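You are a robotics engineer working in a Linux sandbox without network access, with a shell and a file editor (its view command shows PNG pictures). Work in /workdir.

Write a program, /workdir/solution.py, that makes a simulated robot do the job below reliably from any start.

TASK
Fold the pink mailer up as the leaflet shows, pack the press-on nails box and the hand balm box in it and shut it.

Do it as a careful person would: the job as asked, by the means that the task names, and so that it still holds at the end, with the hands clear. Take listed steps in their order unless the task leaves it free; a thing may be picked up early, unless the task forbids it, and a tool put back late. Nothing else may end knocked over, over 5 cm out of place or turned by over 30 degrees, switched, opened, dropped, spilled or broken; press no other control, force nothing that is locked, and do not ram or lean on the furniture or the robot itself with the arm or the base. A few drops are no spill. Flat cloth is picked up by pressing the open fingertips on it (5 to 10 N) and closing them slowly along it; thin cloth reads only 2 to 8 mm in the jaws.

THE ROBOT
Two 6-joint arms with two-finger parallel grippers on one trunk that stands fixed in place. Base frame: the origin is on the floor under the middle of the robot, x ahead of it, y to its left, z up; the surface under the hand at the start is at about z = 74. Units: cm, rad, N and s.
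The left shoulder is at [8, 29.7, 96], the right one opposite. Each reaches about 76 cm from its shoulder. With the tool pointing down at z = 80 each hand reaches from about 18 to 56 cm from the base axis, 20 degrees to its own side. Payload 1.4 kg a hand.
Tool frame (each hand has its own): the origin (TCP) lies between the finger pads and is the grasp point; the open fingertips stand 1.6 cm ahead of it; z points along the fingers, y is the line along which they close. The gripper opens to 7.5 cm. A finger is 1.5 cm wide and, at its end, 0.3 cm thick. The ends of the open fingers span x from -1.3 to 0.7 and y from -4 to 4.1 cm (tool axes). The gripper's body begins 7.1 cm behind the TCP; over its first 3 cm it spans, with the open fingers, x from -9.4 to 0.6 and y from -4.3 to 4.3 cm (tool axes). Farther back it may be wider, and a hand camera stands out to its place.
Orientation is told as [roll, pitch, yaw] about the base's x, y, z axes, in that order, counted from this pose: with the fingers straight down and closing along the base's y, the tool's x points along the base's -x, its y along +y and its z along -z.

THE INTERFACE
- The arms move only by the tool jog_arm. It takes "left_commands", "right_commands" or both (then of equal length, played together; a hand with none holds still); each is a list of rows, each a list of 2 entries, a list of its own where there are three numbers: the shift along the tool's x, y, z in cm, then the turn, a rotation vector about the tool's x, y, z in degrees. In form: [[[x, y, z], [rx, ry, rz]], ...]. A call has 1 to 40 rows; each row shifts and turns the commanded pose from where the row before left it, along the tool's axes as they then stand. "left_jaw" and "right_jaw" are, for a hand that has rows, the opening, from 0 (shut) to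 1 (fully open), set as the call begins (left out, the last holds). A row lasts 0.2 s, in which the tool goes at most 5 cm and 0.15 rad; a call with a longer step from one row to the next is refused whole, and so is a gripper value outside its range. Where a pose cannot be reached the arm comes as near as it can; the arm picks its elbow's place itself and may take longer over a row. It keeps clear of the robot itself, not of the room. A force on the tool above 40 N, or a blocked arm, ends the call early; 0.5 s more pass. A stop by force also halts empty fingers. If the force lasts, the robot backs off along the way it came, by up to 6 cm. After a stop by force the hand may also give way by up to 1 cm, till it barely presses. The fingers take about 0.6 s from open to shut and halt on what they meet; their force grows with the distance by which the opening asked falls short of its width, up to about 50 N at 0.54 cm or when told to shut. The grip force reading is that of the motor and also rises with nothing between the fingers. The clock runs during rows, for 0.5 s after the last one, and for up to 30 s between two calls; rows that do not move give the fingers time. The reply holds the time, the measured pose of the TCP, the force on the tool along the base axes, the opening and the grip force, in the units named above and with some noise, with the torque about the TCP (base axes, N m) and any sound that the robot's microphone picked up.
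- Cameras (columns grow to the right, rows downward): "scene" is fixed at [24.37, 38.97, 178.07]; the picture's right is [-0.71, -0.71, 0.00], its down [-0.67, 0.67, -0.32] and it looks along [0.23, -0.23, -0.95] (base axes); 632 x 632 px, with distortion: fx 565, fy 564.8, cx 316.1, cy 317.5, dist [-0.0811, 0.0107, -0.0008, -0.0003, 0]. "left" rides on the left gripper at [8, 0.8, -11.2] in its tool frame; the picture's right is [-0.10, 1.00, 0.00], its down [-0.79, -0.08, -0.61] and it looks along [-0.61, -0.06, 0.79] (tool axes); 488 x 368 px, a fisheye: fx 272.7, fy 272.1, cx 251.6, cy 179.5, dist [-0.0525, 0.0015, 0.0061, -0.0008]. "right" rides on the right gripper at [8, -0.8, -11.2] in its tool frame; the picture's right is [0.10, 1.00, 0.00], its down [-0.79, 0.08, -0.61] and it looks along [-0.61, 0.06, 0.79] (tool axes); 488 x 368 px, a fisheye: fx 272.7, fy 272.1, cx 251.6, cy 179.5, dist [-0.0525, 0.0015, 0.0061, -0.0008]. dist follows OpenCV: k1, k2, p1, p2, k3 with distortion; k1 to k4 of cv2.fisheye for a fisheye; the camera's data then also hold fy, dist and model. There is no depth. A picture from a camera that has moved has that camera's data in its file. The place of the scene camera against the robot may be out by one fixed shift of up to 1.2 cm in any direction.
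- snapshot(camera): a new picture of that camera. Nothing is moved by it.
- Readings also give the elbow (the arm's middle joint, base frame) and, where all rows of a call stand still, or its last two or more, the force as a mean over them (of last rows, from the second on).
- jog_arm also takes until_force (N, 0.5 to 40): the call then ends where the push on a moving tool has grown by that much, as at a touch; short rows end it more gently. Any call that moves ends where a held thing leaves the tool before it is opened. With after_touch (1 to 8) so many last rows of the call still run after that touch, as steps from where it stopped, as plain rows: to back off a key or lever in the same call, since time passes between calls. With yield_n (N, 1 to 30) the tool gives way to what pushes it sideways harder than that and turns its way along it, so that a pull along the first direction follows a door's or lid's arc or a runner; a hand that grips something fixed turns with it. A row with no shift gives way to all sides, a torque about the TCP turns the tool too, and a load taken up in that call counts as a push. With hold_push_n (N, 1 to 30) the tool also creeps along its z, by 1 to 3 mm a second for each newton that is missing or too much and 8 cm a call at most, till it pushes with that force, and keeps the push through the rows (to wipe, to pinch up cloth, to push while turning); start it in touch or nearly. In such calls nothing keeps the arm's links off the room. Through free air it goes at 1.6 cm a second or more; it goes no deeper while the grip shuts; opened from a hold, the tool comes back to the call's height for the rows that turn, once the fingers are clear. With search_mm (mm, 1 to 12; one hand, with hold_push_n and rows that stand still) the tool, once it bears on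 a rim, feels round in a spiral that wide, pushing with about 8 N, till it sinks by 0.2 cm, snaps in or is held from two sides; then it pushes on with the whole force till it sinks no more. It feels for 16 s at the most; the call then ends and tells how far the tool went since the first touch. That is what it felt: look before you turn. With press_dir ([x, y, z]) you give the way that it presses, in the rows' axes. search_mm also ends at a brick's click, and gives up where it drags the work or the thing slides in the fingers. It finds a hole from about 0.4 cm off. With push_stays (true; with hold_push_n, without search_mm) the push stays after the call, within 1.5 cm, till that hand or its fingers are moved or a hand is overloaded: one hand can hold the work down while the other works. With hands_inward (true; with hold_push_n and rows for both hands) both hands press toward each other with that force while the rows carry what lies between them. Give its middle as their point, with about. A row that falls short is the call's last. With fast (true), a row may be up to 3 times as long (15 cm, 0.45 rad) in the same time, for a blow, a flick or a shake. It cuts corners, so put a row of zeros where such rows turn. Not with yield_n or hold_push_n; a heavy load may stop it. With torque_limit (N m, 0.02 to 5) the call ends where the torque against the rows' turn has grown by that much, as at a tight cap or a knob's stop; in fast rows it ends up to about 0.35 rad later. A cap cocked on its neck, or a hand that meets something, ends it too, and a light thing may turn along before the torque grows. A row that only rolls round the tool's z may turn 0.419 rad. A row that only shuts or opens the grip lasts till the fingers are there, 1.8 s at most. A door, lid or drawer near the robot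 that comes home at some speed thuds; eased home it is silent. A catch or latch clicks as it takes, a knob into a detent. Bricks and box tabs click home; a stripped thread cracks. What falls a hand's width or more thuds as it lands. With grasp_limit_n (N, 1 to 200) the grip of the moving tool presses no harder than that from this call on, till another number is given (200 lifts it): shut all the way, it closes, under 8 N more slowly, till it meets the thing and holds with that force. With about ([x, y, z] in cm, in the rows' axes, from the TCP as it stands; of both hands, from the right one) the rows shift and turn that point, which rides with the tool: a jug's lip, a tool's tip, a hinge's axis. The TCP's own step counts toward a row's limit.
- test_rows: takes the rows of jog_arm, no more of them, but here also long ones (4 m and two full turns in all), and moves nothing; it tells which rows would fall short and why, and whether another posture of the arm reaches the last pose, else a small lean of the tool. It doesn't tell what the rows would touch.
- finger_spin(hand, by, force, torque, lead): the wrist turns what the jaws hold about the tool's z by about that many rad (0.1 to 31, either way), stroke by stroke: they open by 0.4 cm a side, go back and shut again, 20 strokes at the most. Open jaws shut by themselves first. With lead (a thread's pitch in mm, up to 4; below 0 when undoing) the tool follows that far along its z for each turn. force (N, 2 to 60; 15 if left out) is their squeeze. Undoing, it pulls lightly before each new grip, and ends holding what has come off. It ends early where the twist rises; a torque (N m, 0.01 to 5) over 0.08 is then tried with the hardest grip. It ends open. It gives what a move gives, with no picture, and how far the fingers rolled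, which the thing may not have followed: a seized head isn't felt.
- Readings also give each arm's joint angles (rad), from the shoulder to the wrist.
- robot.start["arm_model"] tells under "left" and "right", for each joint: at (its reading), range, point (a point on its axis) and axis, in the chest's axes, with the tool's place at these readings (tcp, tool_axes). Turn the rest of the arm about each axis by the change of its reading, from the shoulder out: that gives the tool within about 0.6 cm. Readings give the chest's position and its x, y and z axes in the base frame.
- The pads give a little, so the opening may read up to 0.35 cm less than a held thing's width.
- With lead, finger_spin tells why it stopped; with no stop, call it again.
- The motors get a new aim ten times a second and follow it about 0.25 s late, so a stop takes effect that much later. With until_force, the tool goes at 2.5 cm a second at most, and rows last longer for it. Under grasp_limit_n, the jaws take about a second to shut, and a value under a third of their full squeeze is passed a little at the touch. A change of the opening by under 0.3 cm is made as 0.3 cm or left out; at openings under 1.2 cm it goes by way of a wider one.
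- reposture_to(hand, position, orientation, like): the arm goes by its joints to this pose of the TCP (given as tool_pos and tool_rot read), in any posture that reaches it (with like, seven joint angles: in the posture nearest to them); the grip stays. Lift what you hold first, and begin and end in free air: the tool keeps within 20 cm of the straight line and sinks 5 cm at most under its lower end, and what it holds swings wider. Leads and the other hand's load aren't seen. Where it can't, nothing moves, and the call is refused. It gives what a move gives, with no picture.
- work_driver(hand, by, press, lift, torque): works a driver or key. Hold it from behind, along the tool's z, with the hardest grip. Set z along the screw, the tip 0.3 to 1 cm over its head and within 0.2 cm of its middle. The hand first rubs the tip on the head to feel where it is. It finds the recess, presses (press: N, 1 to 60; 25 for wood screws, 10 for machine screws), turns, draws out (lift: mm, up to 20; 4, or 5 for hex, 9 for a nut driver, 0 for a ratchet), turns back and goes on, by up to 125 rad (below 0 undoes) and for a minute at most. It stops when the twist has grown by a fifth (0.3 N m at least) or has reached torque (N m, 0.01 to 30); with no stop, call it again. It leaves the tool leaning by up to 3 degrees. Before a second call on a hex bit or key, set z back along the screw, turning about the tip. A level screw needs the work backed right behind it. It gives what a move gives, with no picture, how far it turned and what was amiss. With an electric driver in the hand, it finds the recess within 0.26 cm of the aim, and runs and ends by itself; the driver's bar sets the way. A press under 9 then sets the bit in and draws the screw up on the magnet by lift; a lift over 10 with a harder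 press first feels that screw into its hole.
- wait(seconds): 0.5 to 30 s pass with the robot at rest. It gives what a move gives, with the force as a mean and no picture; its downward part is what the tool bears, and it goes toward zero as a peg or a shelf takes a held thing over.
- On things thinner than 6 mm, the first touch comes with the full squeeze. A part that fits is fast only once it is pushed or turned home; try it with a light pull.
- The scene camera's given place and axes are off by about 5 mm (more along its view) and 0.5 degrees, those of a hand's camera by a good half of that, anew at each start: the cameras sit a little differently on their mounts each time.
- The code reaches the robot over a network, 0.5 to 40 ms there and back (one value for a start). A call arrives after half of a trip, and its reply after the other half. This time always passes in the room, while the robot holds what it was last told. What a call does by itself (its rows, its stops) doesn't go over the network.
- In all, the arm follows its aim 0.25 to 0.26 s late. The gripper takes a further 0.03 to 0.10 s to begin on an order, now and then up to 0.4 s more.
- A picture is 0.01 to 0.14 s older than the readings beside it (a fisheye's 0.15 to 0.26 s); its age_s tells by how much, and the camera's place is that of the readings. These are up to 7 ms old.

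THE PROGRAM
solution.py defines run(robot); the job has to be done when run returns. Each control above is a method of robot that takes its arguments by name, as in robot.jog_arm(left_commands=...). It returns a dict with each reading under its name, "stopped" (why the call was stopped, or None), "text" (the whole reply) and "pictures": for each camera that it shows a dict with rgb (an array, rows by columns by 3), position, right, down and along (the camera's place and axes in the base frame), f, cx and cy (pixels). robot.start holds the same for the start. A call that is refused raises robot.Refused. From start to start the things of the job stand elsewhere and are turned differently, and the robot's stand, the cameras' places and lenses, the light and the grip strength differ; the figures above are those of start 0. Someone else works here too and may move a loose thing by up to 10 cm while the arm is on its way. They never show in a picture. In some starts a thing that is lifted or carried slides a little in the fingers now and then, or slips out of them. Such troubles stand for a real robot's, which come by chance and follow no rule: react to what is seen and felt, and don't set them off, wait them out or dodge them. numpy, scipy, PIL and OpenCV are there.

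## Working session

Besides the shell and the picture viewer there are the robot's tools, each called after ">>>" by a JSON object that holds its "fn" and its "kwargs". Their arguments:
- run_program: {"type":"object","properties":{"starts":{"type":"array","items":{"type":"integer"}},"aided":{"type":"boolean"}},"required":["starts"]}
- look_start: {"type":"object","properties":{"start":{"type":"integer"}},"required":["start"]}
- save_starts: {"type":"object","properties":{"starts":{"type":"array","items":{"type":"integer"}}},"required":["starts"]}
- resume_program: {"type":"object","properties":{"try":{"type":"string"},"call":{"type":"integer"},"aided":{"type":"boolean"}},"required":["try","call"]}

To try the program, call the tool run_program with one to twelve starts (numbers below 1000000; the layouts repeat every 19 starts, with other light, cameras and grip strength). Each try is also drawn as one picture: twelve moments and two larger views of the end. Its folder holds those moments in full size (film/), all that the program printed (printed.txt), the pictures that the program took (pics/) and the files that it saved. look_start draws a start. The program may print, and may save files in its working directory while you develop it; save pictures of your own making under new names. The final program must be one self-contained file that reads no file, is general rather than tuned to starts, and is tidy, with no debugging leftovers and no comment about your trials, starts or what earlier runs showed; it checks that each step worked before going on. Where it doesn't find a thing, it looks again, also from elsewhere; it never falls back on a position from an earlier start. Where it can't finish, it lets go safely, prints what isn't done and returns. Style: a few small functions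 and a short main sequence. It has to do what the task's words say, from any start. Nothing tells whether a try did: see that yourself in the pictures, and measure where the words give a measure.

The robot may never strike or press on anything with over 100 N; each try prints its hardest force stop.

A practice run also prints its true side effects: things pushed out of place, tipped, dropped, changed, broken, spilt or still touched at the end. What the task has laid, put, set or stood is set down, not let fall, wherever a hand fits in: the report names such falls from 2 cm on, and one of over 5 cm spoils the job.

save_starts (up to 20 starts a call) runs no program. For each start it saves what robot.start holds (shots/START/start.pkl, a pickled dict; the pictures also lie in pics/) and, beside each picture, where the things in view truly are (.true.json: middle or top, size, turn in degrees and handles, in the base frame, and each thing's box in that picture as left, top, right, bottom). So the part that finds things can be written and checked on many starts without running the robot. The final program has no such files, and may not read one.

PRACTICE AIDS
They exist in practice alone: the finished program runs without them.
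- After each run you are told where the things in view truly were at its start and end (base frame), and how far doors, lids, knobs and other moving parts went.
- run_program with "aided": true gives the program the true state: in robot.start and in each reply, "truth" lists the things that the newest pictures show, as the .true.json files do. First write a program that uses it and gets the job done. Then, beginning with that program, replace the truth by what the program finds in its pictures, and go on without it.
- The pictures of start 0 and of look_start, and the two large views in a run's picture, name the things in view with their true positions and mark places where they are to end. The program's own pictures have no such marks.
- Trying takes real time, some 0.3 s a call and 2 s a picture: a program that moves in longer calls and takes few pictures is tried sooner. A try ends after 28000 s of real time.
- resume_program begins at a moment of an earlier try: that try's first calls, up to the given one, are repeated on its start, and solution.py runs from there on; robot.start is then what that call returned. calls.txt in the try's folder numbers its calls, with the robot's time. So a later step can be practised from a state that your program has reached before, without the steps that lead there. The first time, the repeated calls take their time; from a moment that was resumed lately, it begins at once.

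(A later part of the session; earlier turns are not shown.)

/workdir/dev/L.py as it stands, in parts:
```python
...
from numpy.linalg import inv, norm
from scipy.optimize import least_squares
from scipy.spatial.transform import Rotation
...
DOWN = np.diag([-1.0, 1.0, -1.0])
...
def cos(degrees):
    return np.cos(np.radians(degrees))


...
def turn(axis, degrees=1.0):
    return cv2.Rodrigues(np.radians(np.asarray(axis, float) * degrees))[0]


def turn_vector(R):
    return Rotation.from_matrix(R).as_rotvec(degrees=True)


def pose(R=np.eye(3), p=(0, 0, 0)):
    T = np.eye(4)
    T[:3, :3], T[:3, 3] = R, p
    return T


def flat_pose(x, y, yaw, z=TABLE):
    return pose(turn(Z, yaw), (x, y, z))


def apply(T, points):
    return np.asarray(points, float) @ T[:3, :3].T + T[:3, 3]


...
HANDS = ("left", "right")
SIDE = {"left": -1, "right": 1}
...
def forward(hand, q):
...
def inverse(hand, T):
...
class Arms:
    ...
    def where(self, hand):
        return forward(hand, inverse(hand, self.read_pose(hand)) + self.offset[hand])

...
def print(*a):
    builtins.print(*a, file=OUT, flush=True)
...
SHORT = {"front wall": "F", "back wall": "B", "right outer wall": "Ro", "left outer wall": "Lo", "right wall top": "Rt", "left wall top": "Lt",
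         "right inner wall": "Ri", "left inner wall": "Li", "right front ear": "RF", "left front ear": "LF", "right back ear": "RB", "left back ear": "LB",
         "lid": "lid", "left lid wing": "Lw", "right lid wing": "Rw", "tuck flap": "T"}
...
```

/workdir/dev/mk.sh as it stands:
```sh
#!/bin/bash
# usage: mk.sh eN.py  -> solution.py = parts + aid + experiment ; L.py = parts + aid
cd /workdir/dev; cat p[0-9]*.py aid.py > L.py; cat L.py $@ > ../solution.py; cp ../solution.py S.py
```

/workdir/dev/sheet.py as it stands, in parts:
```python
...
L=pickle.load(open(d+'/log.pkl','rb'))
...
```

```bash
cd /workdir; ls runs | tail -4; cat runs/016_start12/out.txt; cut -d' ' -f4- runs/016_start7/out.txt | grep -o "err.*F"
```

```text
015_start8
016_start12
016_start17
016_start7
   3  l goal [36.8 23.3 89.6] err [ 0.15 -0.04 -0.07] dq [ 0.1  0.5 -0.5  0.2  0.3  0.4] F [-4.1, 0.6, -1.7] w 7.5
   3  r goal [36.8  0.7 89.6] err [0.02 0.11 0.08] dq [ 0.1  0.2 -0.5  0.3  0.1  0.1] F [-4.2, -4.0, -0.7] w 7.5
   6  l goal [35.  30.7 83.4] err [ 0.    0.18 -0.08] dq [-0.1  0.2 -0.2  0.1  0.5 -0. ] F [-3.3, -2.2, -0.8] w 7.5
   6  r goal [35.  -6.7 83.4] err [0.03 0.05 0.16] dq [ 0.2 -0.4  0.2 -0.2  0.3  0.1] F [4.2, 2.2, -1.3] w 7.5
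   9  l goal [44.  24.7 83.4] err [0.12 0.09 0.02] dq [-0.2  0.3 -0.5  0.3 -0.1 -0.2] F [-7.5, 0.3, -1.0] w 7.5
   9  r goal [44.  -0.7 83.4] err [0.08 0.06 0.13] dq [-0.  -0.  -0.3  0.1 -0.1  0. ] F [-8.5, -4.3, 0.1] w 7.5
   12  l goal [44.  25.1 83.2] err [ 0.05  0.1  -0.03] dq [ 0.   0.1 -0.3  0.2  0.5 -0.1] F [-4.1, -2.0, 0.2] w 7.5
   12  r goal [44.  -1.1 83.2] err [-0.03  0.01 -0.04] dq [ 0.1 -0.2  0.2 -0.2  0.3  0. ] F [6.5, 2.6, -1.5] w 7.5
   15  l goal [42.8 23.1 83.2] err [0.04 0.14 0.08] dq [-0.3 -0.1 -0.   0.  -0.1 -0.2] F [3.0, 1.1, -2.4] w 7.5
   15  r goal [42.8  0.9 83.2] err [-0.05 -0.    0.05] dq [-0.   0.  -0.3  0.6 -0.2 -0.1] F [4.1, 0.6, -2.4] w 7.5
   18  l goal [28.7 24.8 83.4] err [ 0.38 -0.14  0.31] dq [ 0.6 -0.2 -0.7  0.3 -0.3  0.6] F [3.4, 1.1, -1.6] w 7.5
   18  r goal [28.7 -0.8 83.4] err [0.06 0.13 0.22] dq [ 0.  -0.1 -0.4  0.5 -0.1  0.3] F [4.0, 1.3, -0.2] w 7.5
   21  l goal [36.7 23.4 86.7] err [ 0.07  0.08 -0.17] dq [-0.1  0.2 -0.1 -0.4  0.3  0. ] F [-1.8, -1.9, 1.2] w 7.5
   21  r goal [36.7  0.6 86.7] err [-0.14 -0.25 -0.21] dq [-0.3 -0.1  0.2  0.9 -0.2 -0.4] F [-4.8, -0.9, 2.7] w 7.5
   24  l goal [36.3 23.7 84.3] err [0.02 0.01 0.08] dq [-0.1 -0.  -0.1  0.1 -0.2  0.1] F [2.6, 0.8, -1.5] w 7.5
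   24  r goal [36.3  0.3 84.3] err [0.23 0.03 0.27] dq [-0.2 -0.2 -0.  -0.4 -0.1 -0.1] F [0.1, 0.1, -2.1] w 7.5
   27  l goal [36.5 22.2 84.5] err [ 0.13  0.07 -0.11] dq [-0.3  0.5 -0.2 -0.1 -0.3 -0.3] F [-3.9, 1.5, -0.4] w 7.5
   27  r goal [36.5  1.8 84.5] err [0.1  0.18 0.11] dq [ 0.   0.3 -0.7  0.3 -0.2 -0.1] F [-3.0, -4.8, 0.0] w 7.5
   30  l goal [36.8 23.3 89.6] err [ 0.06  0.12 -0.02] dq [-0.1  0.2 -0.3  0.2  0.1 -0.2] F [-4.8, 0.4, -0.5] w 7.5
   30  r goal [36.8  0.7 89.6] err [0.33 0.11 0.02] dq [-0.1  0.4 -0.7 -0.   0.2 -0. ] F [-6.1, -3.9, -1.0] w 7.5
## 36 t=24.9 end ([38.9, 15.9, 74.1], -80.0, 0)  | - F,B,Ro,RB,lid,Lw,Rw,T
err [0.21 0.14 0.11] dq [-0.1  0.4 -0.8  0.6  0.3 -0.3] F
err [-0.05 -0.18 -0.17] dq [-0.1 -0.1  0.5 -0.1  0.1 -0.1] F
err [0.27 0.16 0.09] dq [-0.1  0.4 -1.   0.6  0.2  0.1] F
err [ 0.12 -0.04  0.06] dq [ 0.1  0.  -0.4  0.4  0.5  0.1] F
err [0.16 0.15 0.06] dq [-0.2 -0.2 -0.  -0.3  0.1 -0.2] F
err [-0.04 -0.06  0.08] dq [-0.1 -0.4  0.6 -0.4 -0.1  0.1] F
err [ 0.16  0.04 -0.01] dq [ 0.1  0.2 -0.4  0.   0.2  0.1] F
err [-0.15 -0.01  0.  ] dq [ 0.1 -0.3  0.3  0.1  0.4  0.2] F
err [0.04 0.06 0.06] dq [-0.2  0.2 -0.3  0.4 -0.3 -0.6] F
err [-0.12  0.01  0.01] dq [-0.   0.1 -0.1  0.2 -0.5 -0.2] F
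err [-0.08  0.07  0.04] dq [-0.5  0.   0.2 -0.1 -0.5 -0.6] F
err [0.33 0.1  0.26] dq [-0.3 -0.  -0.5  0.  -0.2 -0.4] F
err [ 0.05  0.17 -0.14] dq [-0.3  0.3 -0.3  0.2  0.3 -0.6] F
err [ 0.02 -0.03 -0.33] dq [-0.   0.4 -0.2  0.6  0.2  0.2] F
err [ 0.04 -0.01  0.18] dq [-0.1 -0.3 -0.1  0.1 -0.3  0.1] F
err [0.14 0.13 0.24] dq [-0.1 -0.1 -0.  -0.5 -0.3 -0.3] F
err [ 0.11  0.02 -0.07] dq [-0.1  0.3 -0.2 -0.1 -0.  -0.2] F
err [-0.06  0.05  0.03] dq [ 0.   0.1 -0.2  0.2 -0.2 -0. ] F
err [ 0.1  -0.01 -0.04] dq [ 0.   0.3 -0.3  0.1  0.1  0.2] F
err [ 0.09 -0.11  0.02] dq [-0.1 -0.3  0.4 -0.4  0.2 -0. ] F
```

```bash
cd /workdir/dev
python3 sheet.py 016_start7 all 4,5,10,11,16,17,22,23,31,32,35,36 4 440
```

```text
(no output)
```

View /workdir/v/a.png

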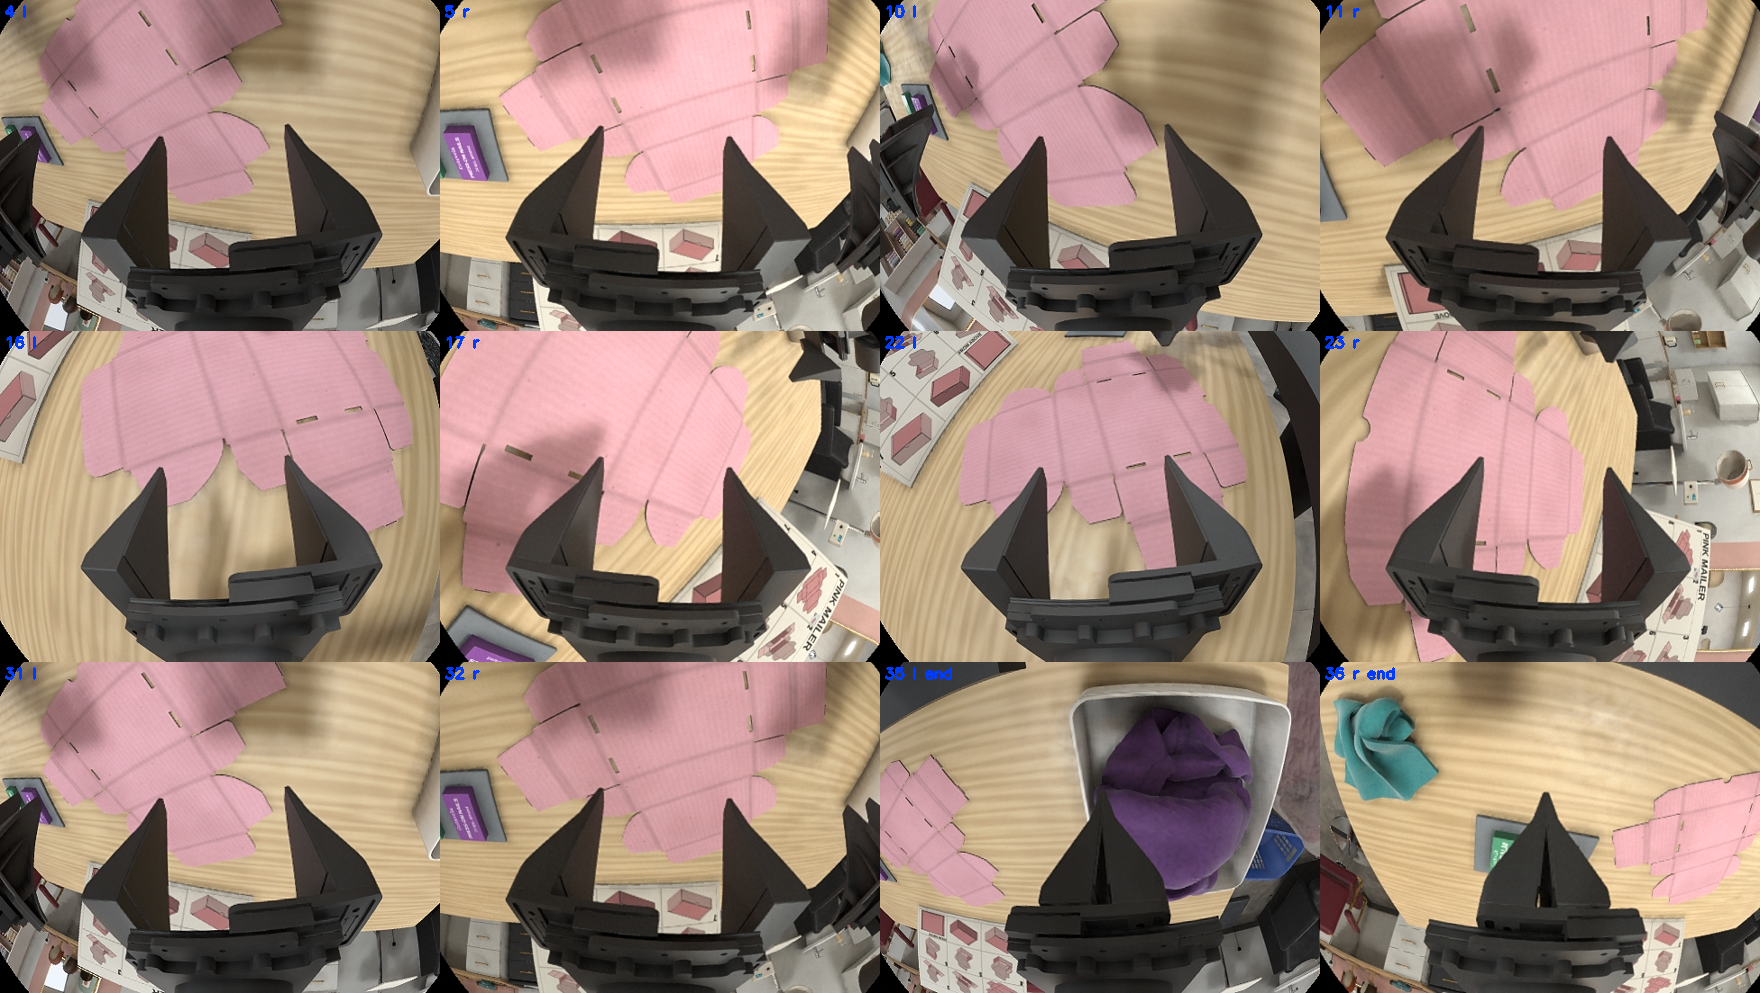

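```bash
cd /workdir/dev && cat > t.py <<'EOF'
import pickle,cv2,numpy as np
tiles=[]
for s in range(0,18):
    st=pickle.load(open(f'/workdir/shots/{s}/start.pkl','rb'))
    for c in ['scene','left']:
        im=st['pictures'][c]['rgb']; f=np.log(cv2.GaussianBlur(im.astype(np.float32),(0,0),0.7)+8)
        a,b=f[...,0]-f[...,1],f[...,2]-f[...,1]
        m=im.max(2)>40
        x=((a[m]+0.4)*125).astype(int).clip(0,174); y=((0.7-b[m])*125).astype(int).clip(0,199)
        H=np.zeros((200,175)); C=np.zeros((200,175,3)); np.add.at(H,(y,x),1); np.add.at(C,(y,x),im[m][:,::-1])
        t=(C/np.maximum(H,1)[...,None]); t=t/np.maximum(t.max(2,keepdims=True),1)*255*np.clip(np.log1p(H)/6,0,1)[...,None]
        t=t.astype(np.uint8).copy(); cv2.line(t,(50,0),(50,199),(0,80,0)); cv2.line(t,(0,87),(174,87),(0,80,0)); cv2.putText(t,f'{s}{c[0]}',(0,12),0,0.4,(255,255,255))
        tiles.append(t)
cv2.imwrite('/workdir/v/a.png',np.vstack([np.hstack(tiles[i:i+9]) for i in range(0,36,9)]))
EOF
python3 t.py
```

```text
(no output)
```

View /workdir/v/a.png

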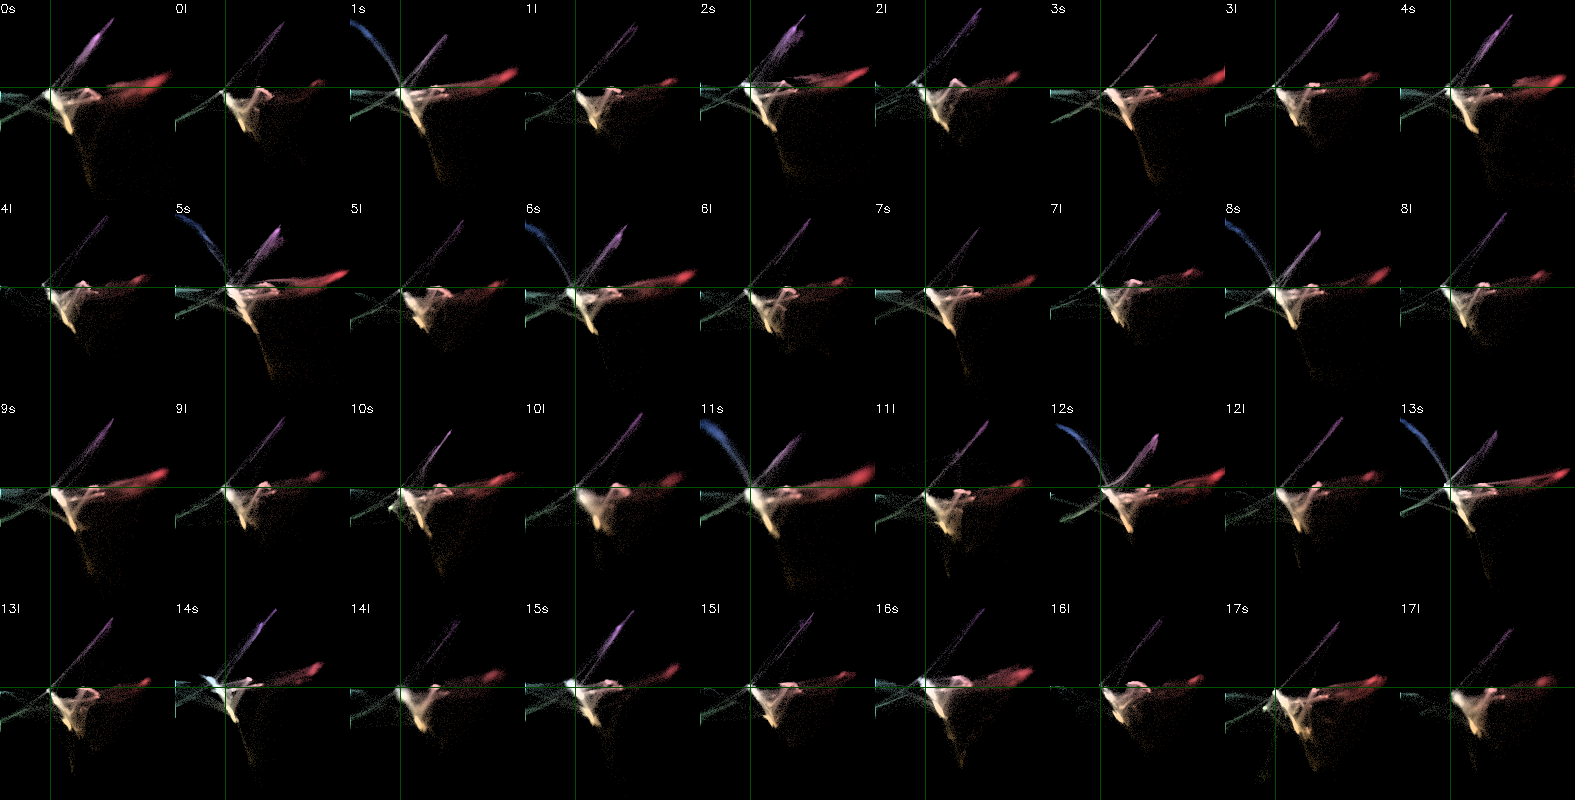

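```bash
cd /workdir/dev && cat > p3_model.py <<'EOF'


# ---------------------------------------------------------------- the mailer's die cut
# Mailer axes: x to its right, y toward its lid, z up; the origin is under the middle of its floor.

CARD = 0.3
HALF_LENGTH, HALF_DEPTH, HEIGHT = 9.32, 5.65, 5.81
EAR_HINGE, EAR_LENGTH = 8.98, 5.17
RIM, INNER = 0.67, 5.7
WING_HINGE, LID, TUCK = 8.2, 11.0, 5.1
EAR_OUTLINE = [(0.2, 0), (0.2, EAR_LENGTH), (4.3, EAR_LENGTH), (5.7, 3.6), (5.7, 0)]
WING_OUTLINE = [(0.2, 0), (0.3, 0.9), (1, 2.3), (2.5, 3.6), (5, 4.7), (8.3, 4.9), (10.3, 0)]


def die_cut():
    """Each panel's parent, hinge frame in that parent, and outline (along the hinge, away from it)."""
    def strip(half, depth):
        return [(-half, 0), (-half, depth), (half, depth), (half, 0)]

    def end_flap(parent, end, hinge, outline):
        return parent, flat_pose(end * hinge, 0, -90 * end, 0), np.array(outline) * [-end, 1]

    panels = {"floor": (None, flat_pose(0, 0, 0, CARD / 2), np.array(strip(HALF_LENGTH, 2 * HALF_DEPTH)) - [0, HALF_DEPTH]),
              "front": ("floor", flat_pose(0, -HALF_DEPTH, 180, 0), strip(EAR_HINGE, 5.75)),
              "back": ("floor", flat_pose(0, HALF_DEPTH, 0, 0), strip(EAR_HINGE, HEIGHT)),
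              "lid": ("back", flat_pose(0, HEIGHT, 0, 0), strip(WING_HINGE, LID)),
              "tuck": ("lid", flat_pose(0, LID, 0, 0), [(-7.7, 0), (-7.7, 3.6), (-6.4, TUCK), (6.4, TUCK), (7.7, 3.6), (7.7, 0)])}
    for side, s in SIDE.items():
        panels[side + " outer"] = "floor", flat_pose(s * HALF_LENGTH, 0, -90 * s, 0), strip(HALF_DEPTH, HEIGHT)
        panels[side + " rim"] = side + " outer", flat_pose(0, HEIGHT, 0, 0), strip(HALF_DEPTH, RIM)
        panels[side + " inner"] = side + " rim", flat_pose(0, RIM, 0, 0), strip(5.3, INNER)
        panels[side + " front ear"] = end_flap("front", -s, EAR_HINGE, EAR_OUTLINE)
        panels[side + " back ear"] = end_flap("back", s, EAR_HINGE, EAR_OUTLINE)
        panels[side + " wing"] = end_flap("lid", s, WING_HINGE, WING_OUTLINE)
    return panels


PANELS = die_cut()
FLAT = dict.fromkeys(PANELS, 0.0)


def panel_frames(shape):
    """Where each panel is, for a shape: the mailer's x, y and yaw and the angle of each fold."""
    frames = {None: flat_pose(shape["x"], shape["y"], shape["yaw"])}
    for name, (parent, hinge, _) in PANELS.items():
        frames[name] = frames[parent] @ hinge @ pose(turn(X, shape[name]))
    return frames


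def along_outline(outline):
    corners = np.c_[outline, np.zeros(len(outline))]
    return np.vstack([np.linspace(a, b, int(norm(b - a) / 0.6) + 1, endpoint=False)
                      for a, b in zip(corners, np.roll(corners, -1, 0))])


EDGES = {name: along_outline(panel[2]) for name, panel in PANELS.items()}


def mailer_faces(shape, eye):
    """Points round the face of each panel that is turned toward the eye."""
    frames = panel_frames(shape)
    return [apply(frames[n], e + Z * CARD / 2 * np.sign((eye - frames[n][:3, 3]) @ frames[n][:3, 2])) for n, e in EDGES.items()]
EOF
cat > p4_see.py <<'EOF'


# ---------------------------------------------------------------- pictures

COLOURS = {"grey": (0.03, -0.05), "wood": (0.16, -0.29), "pink": (0.3, -0.01), "red": (0.9, 0.05),
           "purple": (0.25, 0.3), "green": (-0.25, -0.18), "teal": (-0.45, 0.05), "blue": (-0.3, 0.4)}


def colour_masks(rgb):
    """Sort the pixels by hue (log red and log blue over green), allowing for the camera's colour cast."""
    level = np.log(cv2.GaussianBlur(rgb.astype(np.float32), (0, 0), 0.7) + 8)
    hue = level[..., [0, 2]] - level[..., [1]]
    lit, known = rgb.max(2) > 45, np.array(list(COLOURS.values()), np.float32)
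    for _ in range(2):
        label = np.argmin([((hue - c) ** 2).sum(2) for c in known], 0)
        casts = [np.median(hue[lit & (label == k)] - known[k], 0) for k in range(3) if (lit & (label == k)).sum() > 2000]
        hue = hue - np.sum(casts, 0) / 3
    return {name: np.where(lit, label, 0) == k for k, name in enumerate(COLOURS)}


def opened(mask, size):
    return cv2.morphologyEx(mask.astype(np.uint8), cv2.MORPH_OPEN, np.ones((size, size), np.uint8)) > 0


def distance_to(mask):
    return cv2.distanceTransform((~mask).astype(np.uint8), cv2.DIST_L2, cv2.DIST_MASK_PRECISE)


def sample(image, pixels):
    return map_coordinates(image, [pixels[..., 1], pixels[..., 0]], output=float, order=1, mode="nearest")


class View:
    """One picture, its colours and its camera."""

    def __init__(self, picture):
        self.picture = picture
        self.frame = pose(Rotation.from_matrix(np.array([picture[k] for k in ("right", "down", "along")]).T).as_matrix(), picture["position"])
        self.masks = colour_masks(picture["rgb"])

    def pixels(self, points, frame=None):
        p, k = self.picture, self.picture["dist"]
        x, y, z = np.moveaxis(apply(inv(self.frame if frame is None else frame), points), -1, 0)
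        r = np.hypot(x, y) + 1e-9
        t = np.arctan2(r, z) if p["model"] == "fisheye" else r / z
        scale = t * np.polyval([*(k if p["model"] == "fisheye" else k[:2])[::-1], 1], np.minimum(t * t, 2.5)) / r
        return np.stack([x * scale * p["f"] + p["cx"], y * scale * p["fy"] + p["cy"]], -1)

    def draw(self, faces, frame=None):
        image = np.zeros(self.picture["rgb"].shape[:2], np.uint8)
        for face in faces:
            cv2.fillPoly(image, [np.round(self.pixels(face, frame) * 8).astype(np.int32)], 1, shift=3)
        return image > 0


class Outline:
    """The border of one colour in a view, as a signed distance, and where nothing hides that border."""

    def __init__(self, view, inside, outside):
        self.view, self.inside = view, opened(inside, 3)
        hidden = np.pad(opened(~self.inside & ~opened(outside, 3), 5)[1:-1, 1:-1], 1, constant_values=True)
        self.outside = ~self.inside & ~hidden
        self.distance = cv2.GaussianBlur(np.minimum(distance_to(self.inside), 99) - np.minimum(distance_to(self.outside), 99), (0, 0), 1)
        self.clear = distance_to(hidden)

    def visible_border(self, faces, frame):
        pixels = self.view.pixels(np.vstack(faces), frame)
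        drawn = ~opened(~self.view.draw(faces, frame), 5)
        return (sample(distance_to(~drawn), pixels) < 2) & (sample(self.clear, pixels) > 3)

    def agreement(self, faces):
        drawn = self.view.draw(faces)
        return int((drawn & self.inside).sum()) - int((drawn & self.outside).sum())


def fit(outlines, scene_of, spread):
    """Fit numbers (each zero, give or take its spread) so that scene_of(numbers), a list of (faces, camera frame),
    lies on the outlines. Returns the numbers and how far each border point still misses, in pixels."""
    def misses(numbers):
        return np.concatenate([sample(o.distance, o.view.pixels(np.vstack(faces)[pick], frame))
                               for o, pick, (faces, frame) in zip(outlines, picks, scene_of(numbers))])

    spread, z = np.asarray(spread, float), np.zeros(len(spread))
    for tolerance in (12, 6, 3, 1.5, 1.5):
        picks = [o.visible_border(*seen) for o, seen in zip(outlines, scene_of(z * spread))]
        z = least_squares(lambda z: np.r_[soften(misses(z * spread), tolerance), 3 * z], z, max_nfev=8).x
    return z * spread, np.abs(misses(z * spread))


def soften(misses, tolerance):
    return np.sign(misses) * tolerance * np.sqrt(np.log1p((misses / tolerance) ** 2))
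EOF
sed -i 's/^from scipy.optimize/from scipy.ndimage import map_coordinates\nfrom scipy.optimize/' p1_geo.py
cat > dv.py <<'EOF'
import robot_dev
from L import *
import glob, time, json
def load(run):
    d=sorted(glob.glob('/workdir/runs/*'))[run] if isinstance(run,int) else sorted(glob.glob(f'/workdir/runs/{run}*'))[0]
    return pickle.load(open(d+'/log.pkl','rb'))
NAME={"F":"front","B":"back","lid":"lid","T":"tuck"}
for c,s in (("L","left"),("R","right")):
    NAME.update({c+"o":s+" outer",c+"t":s+" rim",c+"i":s+" inner",c+"F":s+" front ear",c+"B":s+" back ear",c+"w":s+" wing"})
LONG={"pink mailer "+k:NAME[v] for k,v in SHORT.items()}
def true_shape(things_lists, shape=None):
    sh=dict(shape or FLAT); piv={}; c=None
    for T in things_lists:
        for t in T or []:
            if t['name']=='pink mailer': c=t; sh.update(x=t['centre'][0],y=t['centre'][1],yaw=t['yaw'])
            elif 'now' in t: sh[LONG[t['name']]]=t['now']; piv[LONG[t['name']]]=t
    if 'x' not in sh: return sh
    use=[n for n in piv if 'ear' not in n and 'wing' not in n]
    def res(p):
        f=panel_frames(dict(sh,x=p[0],y=p[1],yaw=p[2]))
        return np.concatenate([f[n][:2,3]-piv[n]['pivot'][:2] for n in use]+[[p[0]-sh['x'],p[1]-sh['y'],(p[2]-sh['yaw'])*0.1]])
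    p=least_squares(res,[sh['x'],sh['y'],sh['yaw']]).x
    return dict(sh,x=p[0],y=p[1],yaw=p[2])
def overlay(view,faces,frame=None,col=(255,0,0),im=None,k=1):
    if im is None: im=cv2.resize(view.picture['rgb'][:,:,::-1],None,fx=k,fy=k,interpolation=cv2.INTER_CUBIC)
    for f in faces: cv2.polylines(im,[np.round(((view.pixels(f,frame)+.5)*k-.5)*8).astype(np.int32)],True,col,1,cv2.LINE_AA,3)
    return im
def grid(ims,cols,path='/workdir/v/a.png'):
    ims=list(ims); h,w=ims[0].shape[:2]; ims=[cv2.resize(i,(w,h)) for i in ims]
    while len(ims)%cols: ims.append(ims[0]*0)
    cv2.imwrite(path,np.vstack([np.hstack(ims[i:i+cols]) for i in range(0,len(ims),cols)]))
def nudge(p): return pose(turn(p[:3]),p[3:6])
def rpose(r,h): return pose(Rotation.from_euler("xyz", r[h + "_tool_rot"]).as_matrix() @ DOWN, r[h + "_tool_pos"])
EOF
./mk.sh e5.py; cat > t.py <<'EOF'
from dv import *
ims=[]; rect=[]; data=[]
uu,vv=np.meshgrid(np.arange(-24,24,1/30),np.arange(29,-13,-1/30))
for run in ['016_start7','016_start12','016_start17']:
    L=load(run); sh=true_shape([e['r'].get('truth') for e in L]); print(run,sh['x'],sh['y'],sh['yaw'])
    for i,e in enumerate(L):
        r=e['r']
        if 'left_tool_pos' in r: last=r; continue
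        (h,pic),=r['pictures'].items()
        if h=='scene' or i>33: continue
        t=time.time(); v=View(pic); o=Outline(v,v.masks['pink'],v.masks['wood']); T=rpose(last,h); mount=inv(T)@v.frame
        faces=mailer_faces(sh,v.frame[:3,3])
        fr=lambda p: pose(turn(p[:3])@T[:3,:3],T[:3,3]+p[3:])@mount
        p,m=fit([o],lambda p:[(faces,fr(p))],[4,4,4,1,1,1])
        print(i+1,h[0],p,len(m),(m<1.5).mean().round(2),np.median(m).round(2),'%.1fs'%(time.time()-t))
        data.append((run,h,T,mount,fr(p),sh,pic,m))
        if run=='016_start7': ims.append(overlay(v,faces,fr(p),im=overlay(v,faces,None,(0,255,0))))
pickle.dump(data,open('/tmp/cal.pkl','wb'))
grid(ims[:12],4)
EOF
python3 t.py
```

```text
016_start7 37.1 5.511111111124509 -65.96811909653191
4 l [ 0.17 -0.15 -0.23  0.2   0.27  0.13] 218 0.8 0.63 0.1s
5 r [ 0.21 -2.44  2.53  0.04  0.7   0.02] 203 0.75 0.74 0.1s
7 l [ 0.56 -0.9  -0.23  0.26  0.13  0.04] 225 0.78 0.61 0.1s
8 r [ 0.52 -3.53  2.78 -0.05  0.59 -0.1 ] 228 0.82 0.56 0.1s
10 l [ 0.02 -0.48 -0.39  0.35  0.31 -0.06] 187 0.76 0.65 0.1s
11 r [-0.02 -3.23  2.36  0.02  0.44  0.08] 196 0.77 0.74 0.1s
13 l [ 0.09 -0.83 -0.6   0.44  0.05 -0.21] 172 0.8 0.53 0.1s
14 r [-0.26 -3.81  2.18 -0.14  0.54  0.02] 172 0.85 0.6 0.1s
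16 l [-0.04 -0.04 -0.46 -0.14  0.07  0.23] 153 0.73 0.68 0.1s
17 r [-0.41 -3.77  1.55 -0.1   0.36  0.36] 149 0.74 0.77 0.1s
19 l [-0.63 -0.   -0.7  -0.1  -0.04  0.48] 149 0.7 0.89 0.1s
20 r [ 0.5  -3.5   2.4   0.04  0.38  0.32] 181 0.82 0.57 0.1s
22 l [-0.02 -0.81 -0.25 -0.12  0.09  0.17] 255 0.82 0.62 0.1s
23 r [-0.36 -4.89  1.24 -0.64  0.35  0.47] 210 0.84 0.61 0.1s
25 l [ 0.25  0.45 -0.14 -0.15  0.25  0.33] 170 0.78 0.77 0.1s
26 r [-0.63 -3.15  2.04 -0.15  0.46  0.56] 170 0.81 0.53 0.1s
28 l [ 0.08 -0.07 -0.15  0.    0.26  0.18] 201 0.8 0.67 0.1s
29 r [-0.08 -1.8   2.28 -0.11  0.77  0.18] 205 0.8 0.71 0.1s
31 l [ 0.16 -0.29 -0.45  0.2   0.1   0.16] 223 0.77 0.75 0.1s
32 r [ 0.2  -2.43  2.66 -0.11  0.88  0.04] 202 0.77 0.71 0.1s
016_start12 38.87228471975811 15.916102362239933 -79.75130397788503
4 l [ 0.68 -2.19 -2.    0.38 -0.06  0.25] 210 0.78 0.63 0.1s
5 r [-1.14  1.82 -2.07  0.51 -0.54  0.57] 238 0.78 0.75 0.1s
7 l [ 0.91 -2.83 -2.08  0.43 -0.15  0.15] 243 0.7 0.7 0.1s
8 r [-0.48  2.21 -1.61  0.58 -0.3   0.62] 247 0.79 0.71 0.1s
10 l [ 1.04 -2.67 -1.86  0.42 -0.14  0.2 ] 187 0.7 0.77 0.1s
11 r [-0.7   2.35 -1.95  0.58 -0.7   0.6 ] 212 0.75 0.76 0.1s
13 l [ 1.59 -2.98 -1.43  0.35 -0.34  0.29] 149 0.74 0.62 0.1s
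14 r [-0.63  2.91 -1.29  0.45 -0.6   0.54] 193 0.75 0.77 0.1s
16 l [ 1.29 -2.55 -1.48  0.08  0.23 -0.08] 163 0.71 0.79 0.1s
17 r [-0.59  3.01 -1.51  0.58 -1.05  0.38] 163 0.75 0.72 0.1s
19 l [ 1.4  -2.91 -1.79 -0.25  0.06  0.  ] 169 0.8 0.71 0.1s
20 r [-0.76  2.25 -1.84  0.55 -0.92  0.16] 210 0.81 0.51 0.1s
22 l [ 1.54 -3.88 -0.96 -0.3   0.13 -0.32] 196 0.84 0.62 0.1s
23 r [-0.5   2.88 -0.6   0.45 -0.81 -0.23] 192 0.77 0.64 0.1s
25 l [ 1.87 -2.23 -0.97  0.14  0.05  0.54] 184 0.78 0.79 0.1s
26 r [-0.75  2.07 -1.59  0.16 -0.95  0.18] 168 0.78 0.5 0.1s
28 l [ 0.78 -2.1  -1.91  0.32 -0.12  0.44] 221 0.75 0.73 0.1s
29 r [-0.67  1.75 -1.97  0.4  -0.59  0.41] 181 0.8 0.76 0.1s
31 l [ 0.66 -2.49 -2.2   0.4  -0.23  0.34] 209 0.71 0.73 0.1s
32 r [-1.1   1.77 -1.8   0.33 -0.32  0.59] 228 0.79 0.77 0.1s
016_start17 38.620478341937364 9.79414130121166 -61.73189193239439
4 l [-0.68 -1.17 -0.32 -0.02 -0.07  0.17] 216 0.77 0.7 0.1s
5 r [ 2.59 -1.65 -5.04  0.07  0.67  0.22] 201 0.82 0.72 0.1s
7 l [-0.79 -2.17 -0.29  0.11 -0.14 -0.01] 243 0.76 0.66 0.1s
8 r [ 1.73 -1.18 -4.26  0.06  0.6   0.32] 221 0.83 0.52 0.1s
10 l [-0.88 -1.61 -0.27  0.06  0.11 -0.02] 184 0.73 0.66 0.1s
11 r [ 1.5  -0.97 -4.66 -0.08  0.25  0.41] 179 0.79 0.65 0.1s
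13 l [-0.76 -1.96 -0.3   0.1  -0.09 -0.01] 172 0.83 0.49 0.1s
14 r [ 0.8   0.01 -3.61 -0.12  0.4   0.66] 180 0.82 0.68 0.1s
16 l [-0.28 -1.54  0.05  0.24 -0.01  0.49] 189 0.69 0.77 0.1s
17 r [ 2.22 -0.35 -3.57 -0.17  0.    0.64] 158 0.81 0.52 0.1s
19 l [ 0.03 -1.88 -0.25  0.27 -0.27  0.74] 169 0.72 0.77 0.1s
20 r [ 3.41 -0.3  -4.    0.07  0.39  0.72] 169 0.91 0.35 0.1s
22 l [-0.08 -2.14  0.28  0.34  0.24  0.61] 229 0.82 0.62 0.1s
23 r [ 2.62  0.67 -1.83 -0.71 -0.04  0.99] 198 0.88 0.5 0.1s
25 l [-0.3  -1.23 -0.1  -0.   -0.12  0.65] 196 0.79 0.76 0.1s
26 r [ 4.25 -1.05 -3.75 -0.1   0.16  0.91] 157 0.86 0.5 0.1s
28 l [-0.68 -1.17 -0.53 -0.11 -0.14  0.15] 225 0.76 0.7 0.1s
29 r [ 4.48 -1.78 -4.86 -0.04  0.77  0.5 ] 191 0.81 0.68 0.1s
31 l [-0.75 -1.44 -0.55  0.02 -0.32  0.14] 214 0.79 0.63 0.1s
32 r [ 2.75 -1.65 -4.86 -0.05  0.88  0.27] 203 0.85 0.69 0.1s
```

View /workdir/v/a.png

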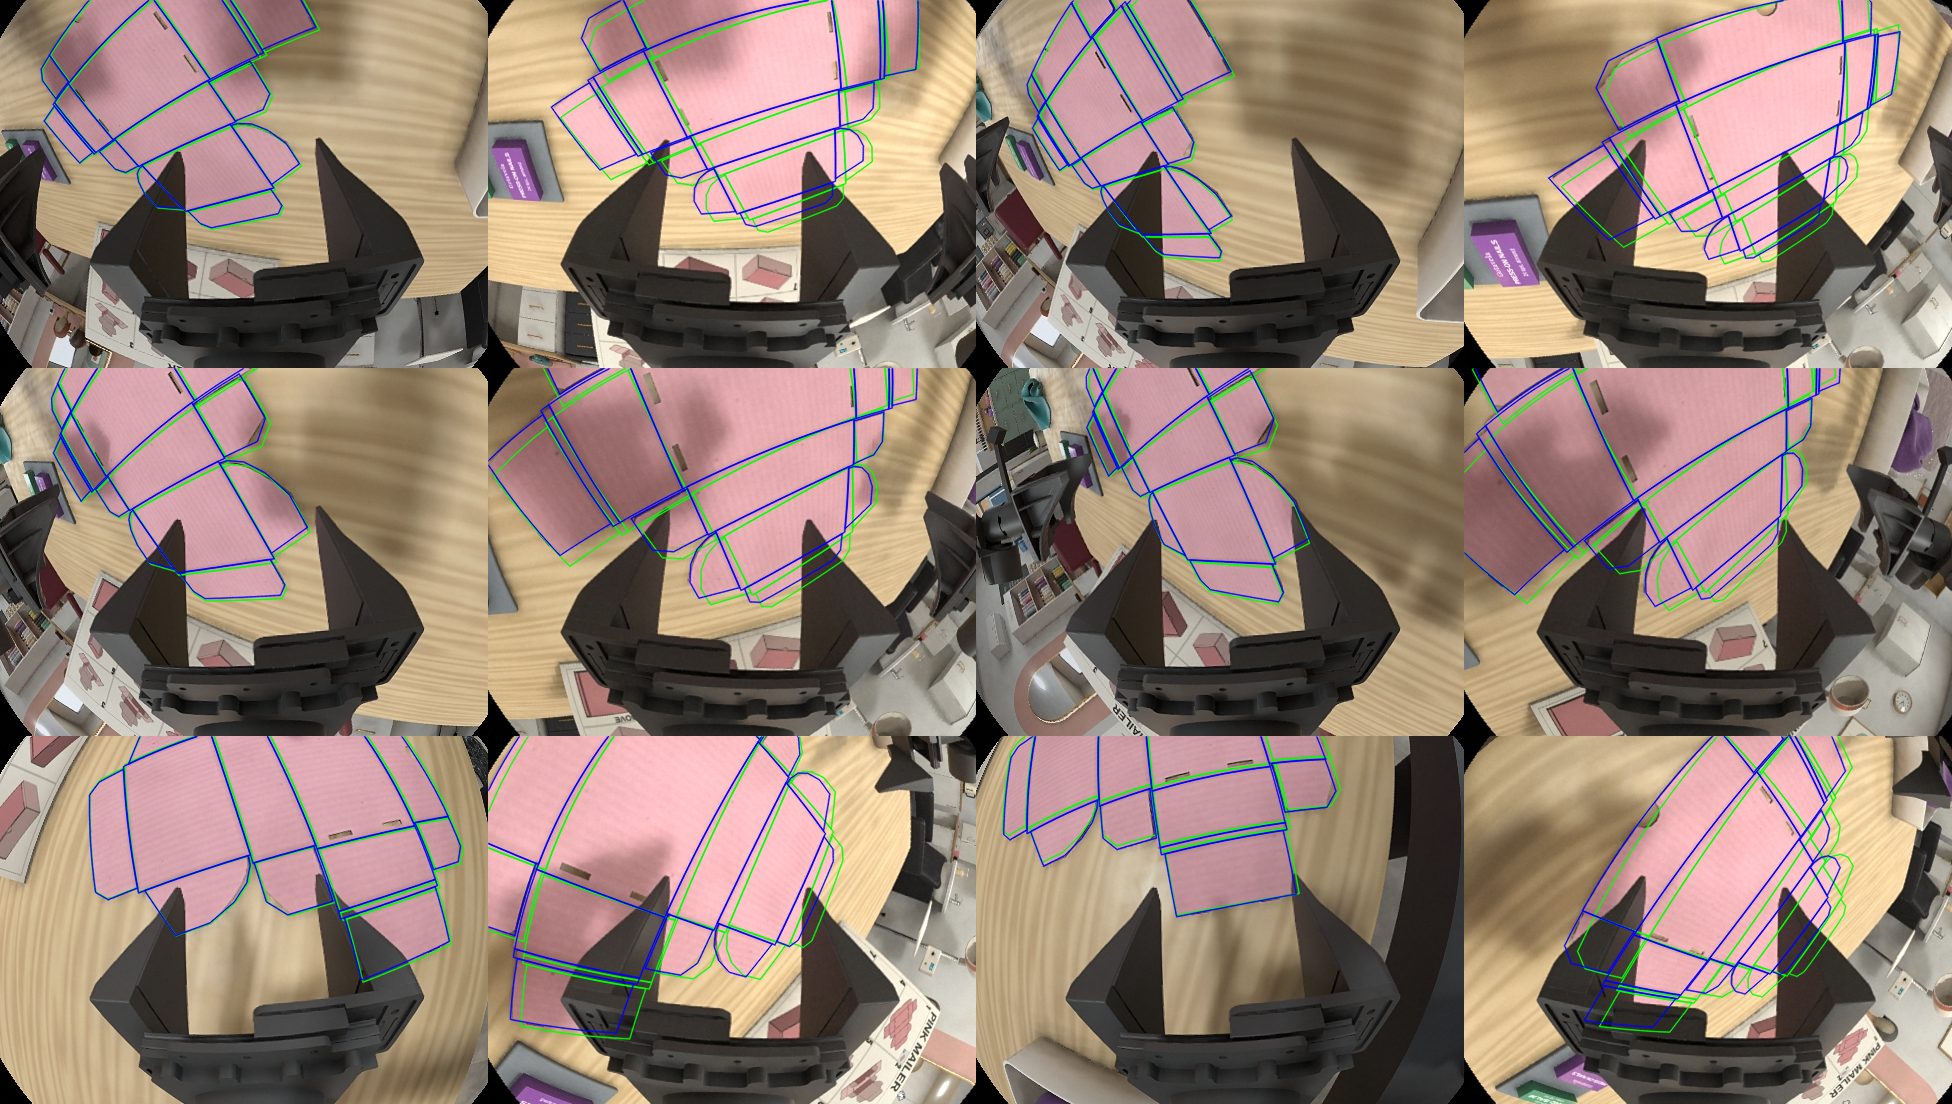

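```bash
cd /workdir/dev && cat > t2.py <<'EOF'
from dv import *
data=pickle.load(open('/tmp/cal.pkl','rb'))
K=40
uu,vv=np.meshgrid(np.arange(-1,23.5,1/K),np.arange(28.5,-12.5,-1/K))
acc=np.zeros(uu.shape+(3,)); W=np.zeros(uu.shape)+1e-12
for run,h,T,mount,fr,sh,pic,m in data:
    v=View(pic); o=Outline(v,v.masks['pink'],v.masks['wood'])
    for s in (1,-1):
        P=apply(flat_pose(sh['x'],sh['y'],sh['yaw']),np.stack([s*uu,vv,uu*0+.3],-1)); px=v.pixels(P,fr).astype(np.float32)
        d=P-fr[:3,3]; r=norm(d,axis=-1)
        w=(cv2.remap(o.clear,px[...,0],px[...,1],1)>4)*(-d[...,2]/r**3*400)**5
        acc+=w[...,None]*cv2.remap(pic['rgb'],px[...,0],px[...,1],cv2.INTER_CUBIC); W+=w
im=(acc/W[...,None]).astype(np.uint8)[:,:,::-1].copy()
fr=panel_frames(dict(FLAT,x=0,y=0,yaw=0))
for n,e in EDGES.items():
    for p in apply(fr[n],e): cv2.circle(im,(int(round((p[0]+1)*K)),int(round((28.5-p[1])*K))),1,(255,0,0),-1)
for u in range(0,24): 
    for w in range(-12,29): cv2.drawMarker(im,((u+1)*K,int((28.5-w)*K)),(0,120,0),0,9 if u%5==0 and w%5==0 else 3)
cv2.imwrite('/workdir/v/a.png',im)
EOF
python3 t2.py
cat > t3.py <<'EOF'
from dv import *
data=pickle.load(open('/tmp/cal.pkl','rb'))
def grav(h,q):
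    def U(q):
        T=forward(h,q); return apply(T,[-3,0,-11])[2]*1.3+ 1.2*(96+26.4*cos(q[1])+0.6*(turn(Y,q[1]+q[2]-90)@[24.5,0,6])[2])+1.3*13*cos(q[1])
    return np.array([(U(q+d)-U(q-d))/2 for d in np.eye(6)])*57.3*0.0981
for run in sorted({d[0] for d in data}):
  for h in HANDS:
    D=[d for d in data if d[0]==run and d[1]==h]; G=[grav(h,inverse(h,d[2])) for d in D]
    def res(p,mode):
        out=[]
        for (_,_,T,mount,fr,*_),g in zip(D,G):
            q=inverse(h,T)
            if mode=='world': A=pose(turn(p[:3])@T[:3,:3],T[:3,3]+p[3:6])
            else: A=forward(h,q+p[:6]-(g*p[15:21] if 'g' in mode else 0))
            if 't' in mode: A=A@pose(turn(p[12:15]))
            if 'w' in mode[1:]: A=pose(turn(p[21:24])@A[:3,:3],A[:3,3]+p[24:27])
            B=fr@inv(nudge(p[6:12]))@inv(mount)
            out.append(np.r_[turn_vector(B[:3,:3]@A[:3,:3].T)*0.3,B[:3,3]-A[:3,3]])
        return np.array(out)
    for mode in ['world','j','jt','jg','jw']:
        p=least_squares(lambda p:np.r_[res(p,mode).ravel()/0.07,p/np.r_[[3]*6,[.3]*3,[.3]*3,[3]*3,[1]*6,[3]*6]],np.zeros(27)).x; r=res(p,mode)
        print(run[4:],h[0],mode,'rms deg %.2f cm %.3f'%(r[:,:3].std()/.3,r[:,3:].std()),p[:6],p[6:12],{'jt':p[12:15],'jg':p[15:21],'jw':p[21:]}.get(mode,''))
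EOF
python3 t3.py
```

```text
start12 l world rms deg 0.33 cm 0.102 [ 1.1  -2.16 -0.89 -0.07 -0.22  0.17] [-0.1  -0.74  0.68  0.23  0.4   0.21] 
start12 l j rms deg 0.28 cm 0.106 [ 0.43 -1.45  1.77 -2.38  0.64 -1.58] [ 0.03  0.    0.1  -0.26  0.38  0.04] 
start12 l jt rms deg 0.28 cm 0.106 [ 0.42 -1.46  1.79 -2.39  0.64 -0.18] [-0.08 -0.04  0.01 -0.14  0.35  0.03] [-0.11  0.11  1.43]
start12 l jg rms deg 0.24 cm 0.097 [ 0.15 -2.74  2.62 -1.91  0.59 -1.88] [ 0.03  0.01  0.14 -0.36  0.29  0.24] [ 0.    0.13 -0.2   0.9  -0.02 -0.99]
start12 l jw rms deg 0.26 cm 0.093 [ 0.14 -0.65  1.21 -1.77  0.6  -2.16] [-0.02  0.01  0.11 -0.26  0.4   0.1 ] [ 0.06 -0.58  0.3  -0.04 -0.19  0.25]
start12 r world rms deg 0.25 cm 0.143 [-0.59  1.86 -0.88 -0.04 -0.45  0.11] [ 0.01 -0.77  0.53  0.2   0.67  0.1 ] 
start12 r j rms deg 0.19 cm 0.105 [-0.66  0.06 -0.36  1.86 -0.64  1.42] [-0.06 -0.41 -0.34  0.12  0.75  0.13] 
start12 r jt rms deg 0.20 cm 0.103 [-0.68  0.03 -0.33  1.8  -0.72  1.02] [-0.17 -0.   -0.    0.03  0.72  0.14] [0.65 0.05 0.39]
start12 r jg rms deg 0.20 cm 0.101 [-0.68  0.09 -0.64  1.62 -0.32  1.41] [ 0.14 -0.28 -0.24  0.13  0.74  0.06] [ 0.   -0.    0.05  0.53 -0.29  0.13]
start12 r jw rms deg 0.16 cm 0.095 [-0.69 -0.27  0.19  1.63 -1.02  1.74] [-0.12  0.04  0.07 -0.09  0.68 -0.01] [-0.97 -0.15  0.24  0.34  0.11 -0.08]
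start17 l world rms deg 0.20 cm 0.161 [-0.49 -1.21  0.2   0.35 -0.14 -0.03] [-0.16 -0.59  0.33  0.09 -0.08 -0.46] 
start17 l j rms deg 0.20 cm 0.115 [-0.19  0.05  0.28 -1.46 -0.95 -0.57] [-0.24  0.02  0.06 -0.11 -0.17 -0.43] 
start17 l jt rms deg 0.21 cm 0.115 [-0.2   0.07  0.25 -1.42 -0.98 -0.16] [ 0.02 -0.02  0.01 -0.07 -0.11 -0.43] [-0.04 -0.3   0.45]
start17 l jg rms deg 0.17 cm 0.089 [-0.35 -1.54  0.5  -0.99 -0.79 -0.72] [-0.36  0.03  0.08 -0.17 -0.19 -0.18] [ 0.    0.16 -0.01  0.86 -0.59  0.34]
start17 l jw rms deg 0.20 cm 0.092 [-0.45  1.16 -0.17 -1.02 -1.29 -0.6 ] [-0.29 -0.06 -0.02 -0.08 -0.21 -0.21] [ 0.58 -1.   -0.18 -0.04 -0.02  0.55]
start17 r world rms deg 0.51 cm 0.229 [ 2.78 -2.45 -2.18 -0.35  0.2   0.24] [ 0.46 -2.1   1.57  0.91  0.38  0.04] 
start17 r j rms deg 0.28 cm 0.148 [ 0.41 -1.56  2.66 -4.31  0.49  5.01] [-0.05  0.28  0.32 -0.22 -0.03 -0.34] 
start17 r jt rms deg 0.29 cm 0.147 [ 0.43 -1.54  2.63 -4.26  0.56  2.97] [ 0.    0.    0.02  0.01  0.   -0.34] [-0.49  0.01  2.12]
start17 r jg rms deg 0.22 cm 0.144 [ 0.54 -1.75  2.27 -4.01 -0.09  5.27] [-0.45  0.08  0.19 -0.28  0.03 -0.18] [-0.    0.01  0.12 -0.67  0.69  1.92]
start17 r jw rms deg 0.17 cm 0.090 [-0.74 -0.51  0.33 -3.4  -0.42  5.03] [ 0.35  0.07  0.16 -0.19  0.23  0.62] [-0.66 -0.62  0.5  -1.91 -0.09  0.15]
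start7 l world rms deg 0.23 cm 0.121 [-0.28 -0.22  0.1   0.23 -0.14 -0.01] [ 0.04  0.05  0.64  0.28  0.17 -0.24] 
start7 l j rms deg 0.23 cm 0.105 [ 0.07  0.32 -0.31 -0.31 -0.51 -0.31] [ 0.    0.5   0.35  0.18  0.13 -0.22] 
start7 l jt rms deg 0.23 cm 0.104 [ 0.04  0.31 -0.29 -0.32 -0.56 -0.84] [-0.03  0.07  0.01  0.24  0.13 -0.21] [-0.62 -0.04 -0.5 ]
start7 l jg rms deg 0.20 cm 0.083 [-0.   -0.66 -0.12  0.06 -0.26 -0.36] [-0.08  0.42  0.3   0.14  0.11 -0.05] [-0.    0.09 -0.03  1.11 -0.53  0.33]
start7 l jw rms deg 0.22 cm 0.087 [ 0.41  0.54  0.93 -1.34 -0.36 -0.74] [-0.05  0.41  0.33  0.04  0.17 -0.24] [-0.04 -0.16  0.74  0.42  0.25  0.51]
start7 r world rms deg 0.34 cm 0.183 [-0.28 -2.62  0.83 -0.19  0.48 -0.02] [ 0.16  1.36 -0.9  -0.14  0.2  -0.06] 
start7 r j rms deg 0.27 cm 0.094 [ 0.79 -0.59  1.37 -2.89  0.93 -2.19] [-0.01  0.01 -0.11  0.34  0.02 -0.23] 
start7 r jt rms deg 0.27 cm 0.095 [ 0.78 -0.59  1.38 -2.9   0.9  -0.43] [ 0.    0.05 -0.02  0.19  0.01 -0.24] [ 0.12 -0.04 -1.82]
start7 r jg rms deg 0.25 cm 0.091 [ 0.79 -1.    1.82 -2.62  0.5  -2.09] [-0.21 -0.12 -0.21  0.32 -0.   -0.1 ] [ 0.    0.03 -0.07 -0.4   0.66  1.33]
start7 r jw rms deg 0.20 cm 0.080 [ 0.06 -0.48  0.57 -2.76  0.35 -2.69] [ 0.2   0.1  -0.02  0.21  0.13  0.2 ] [-0.82  0.23 -0.1  -0.94  0.11 -0.06]
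```

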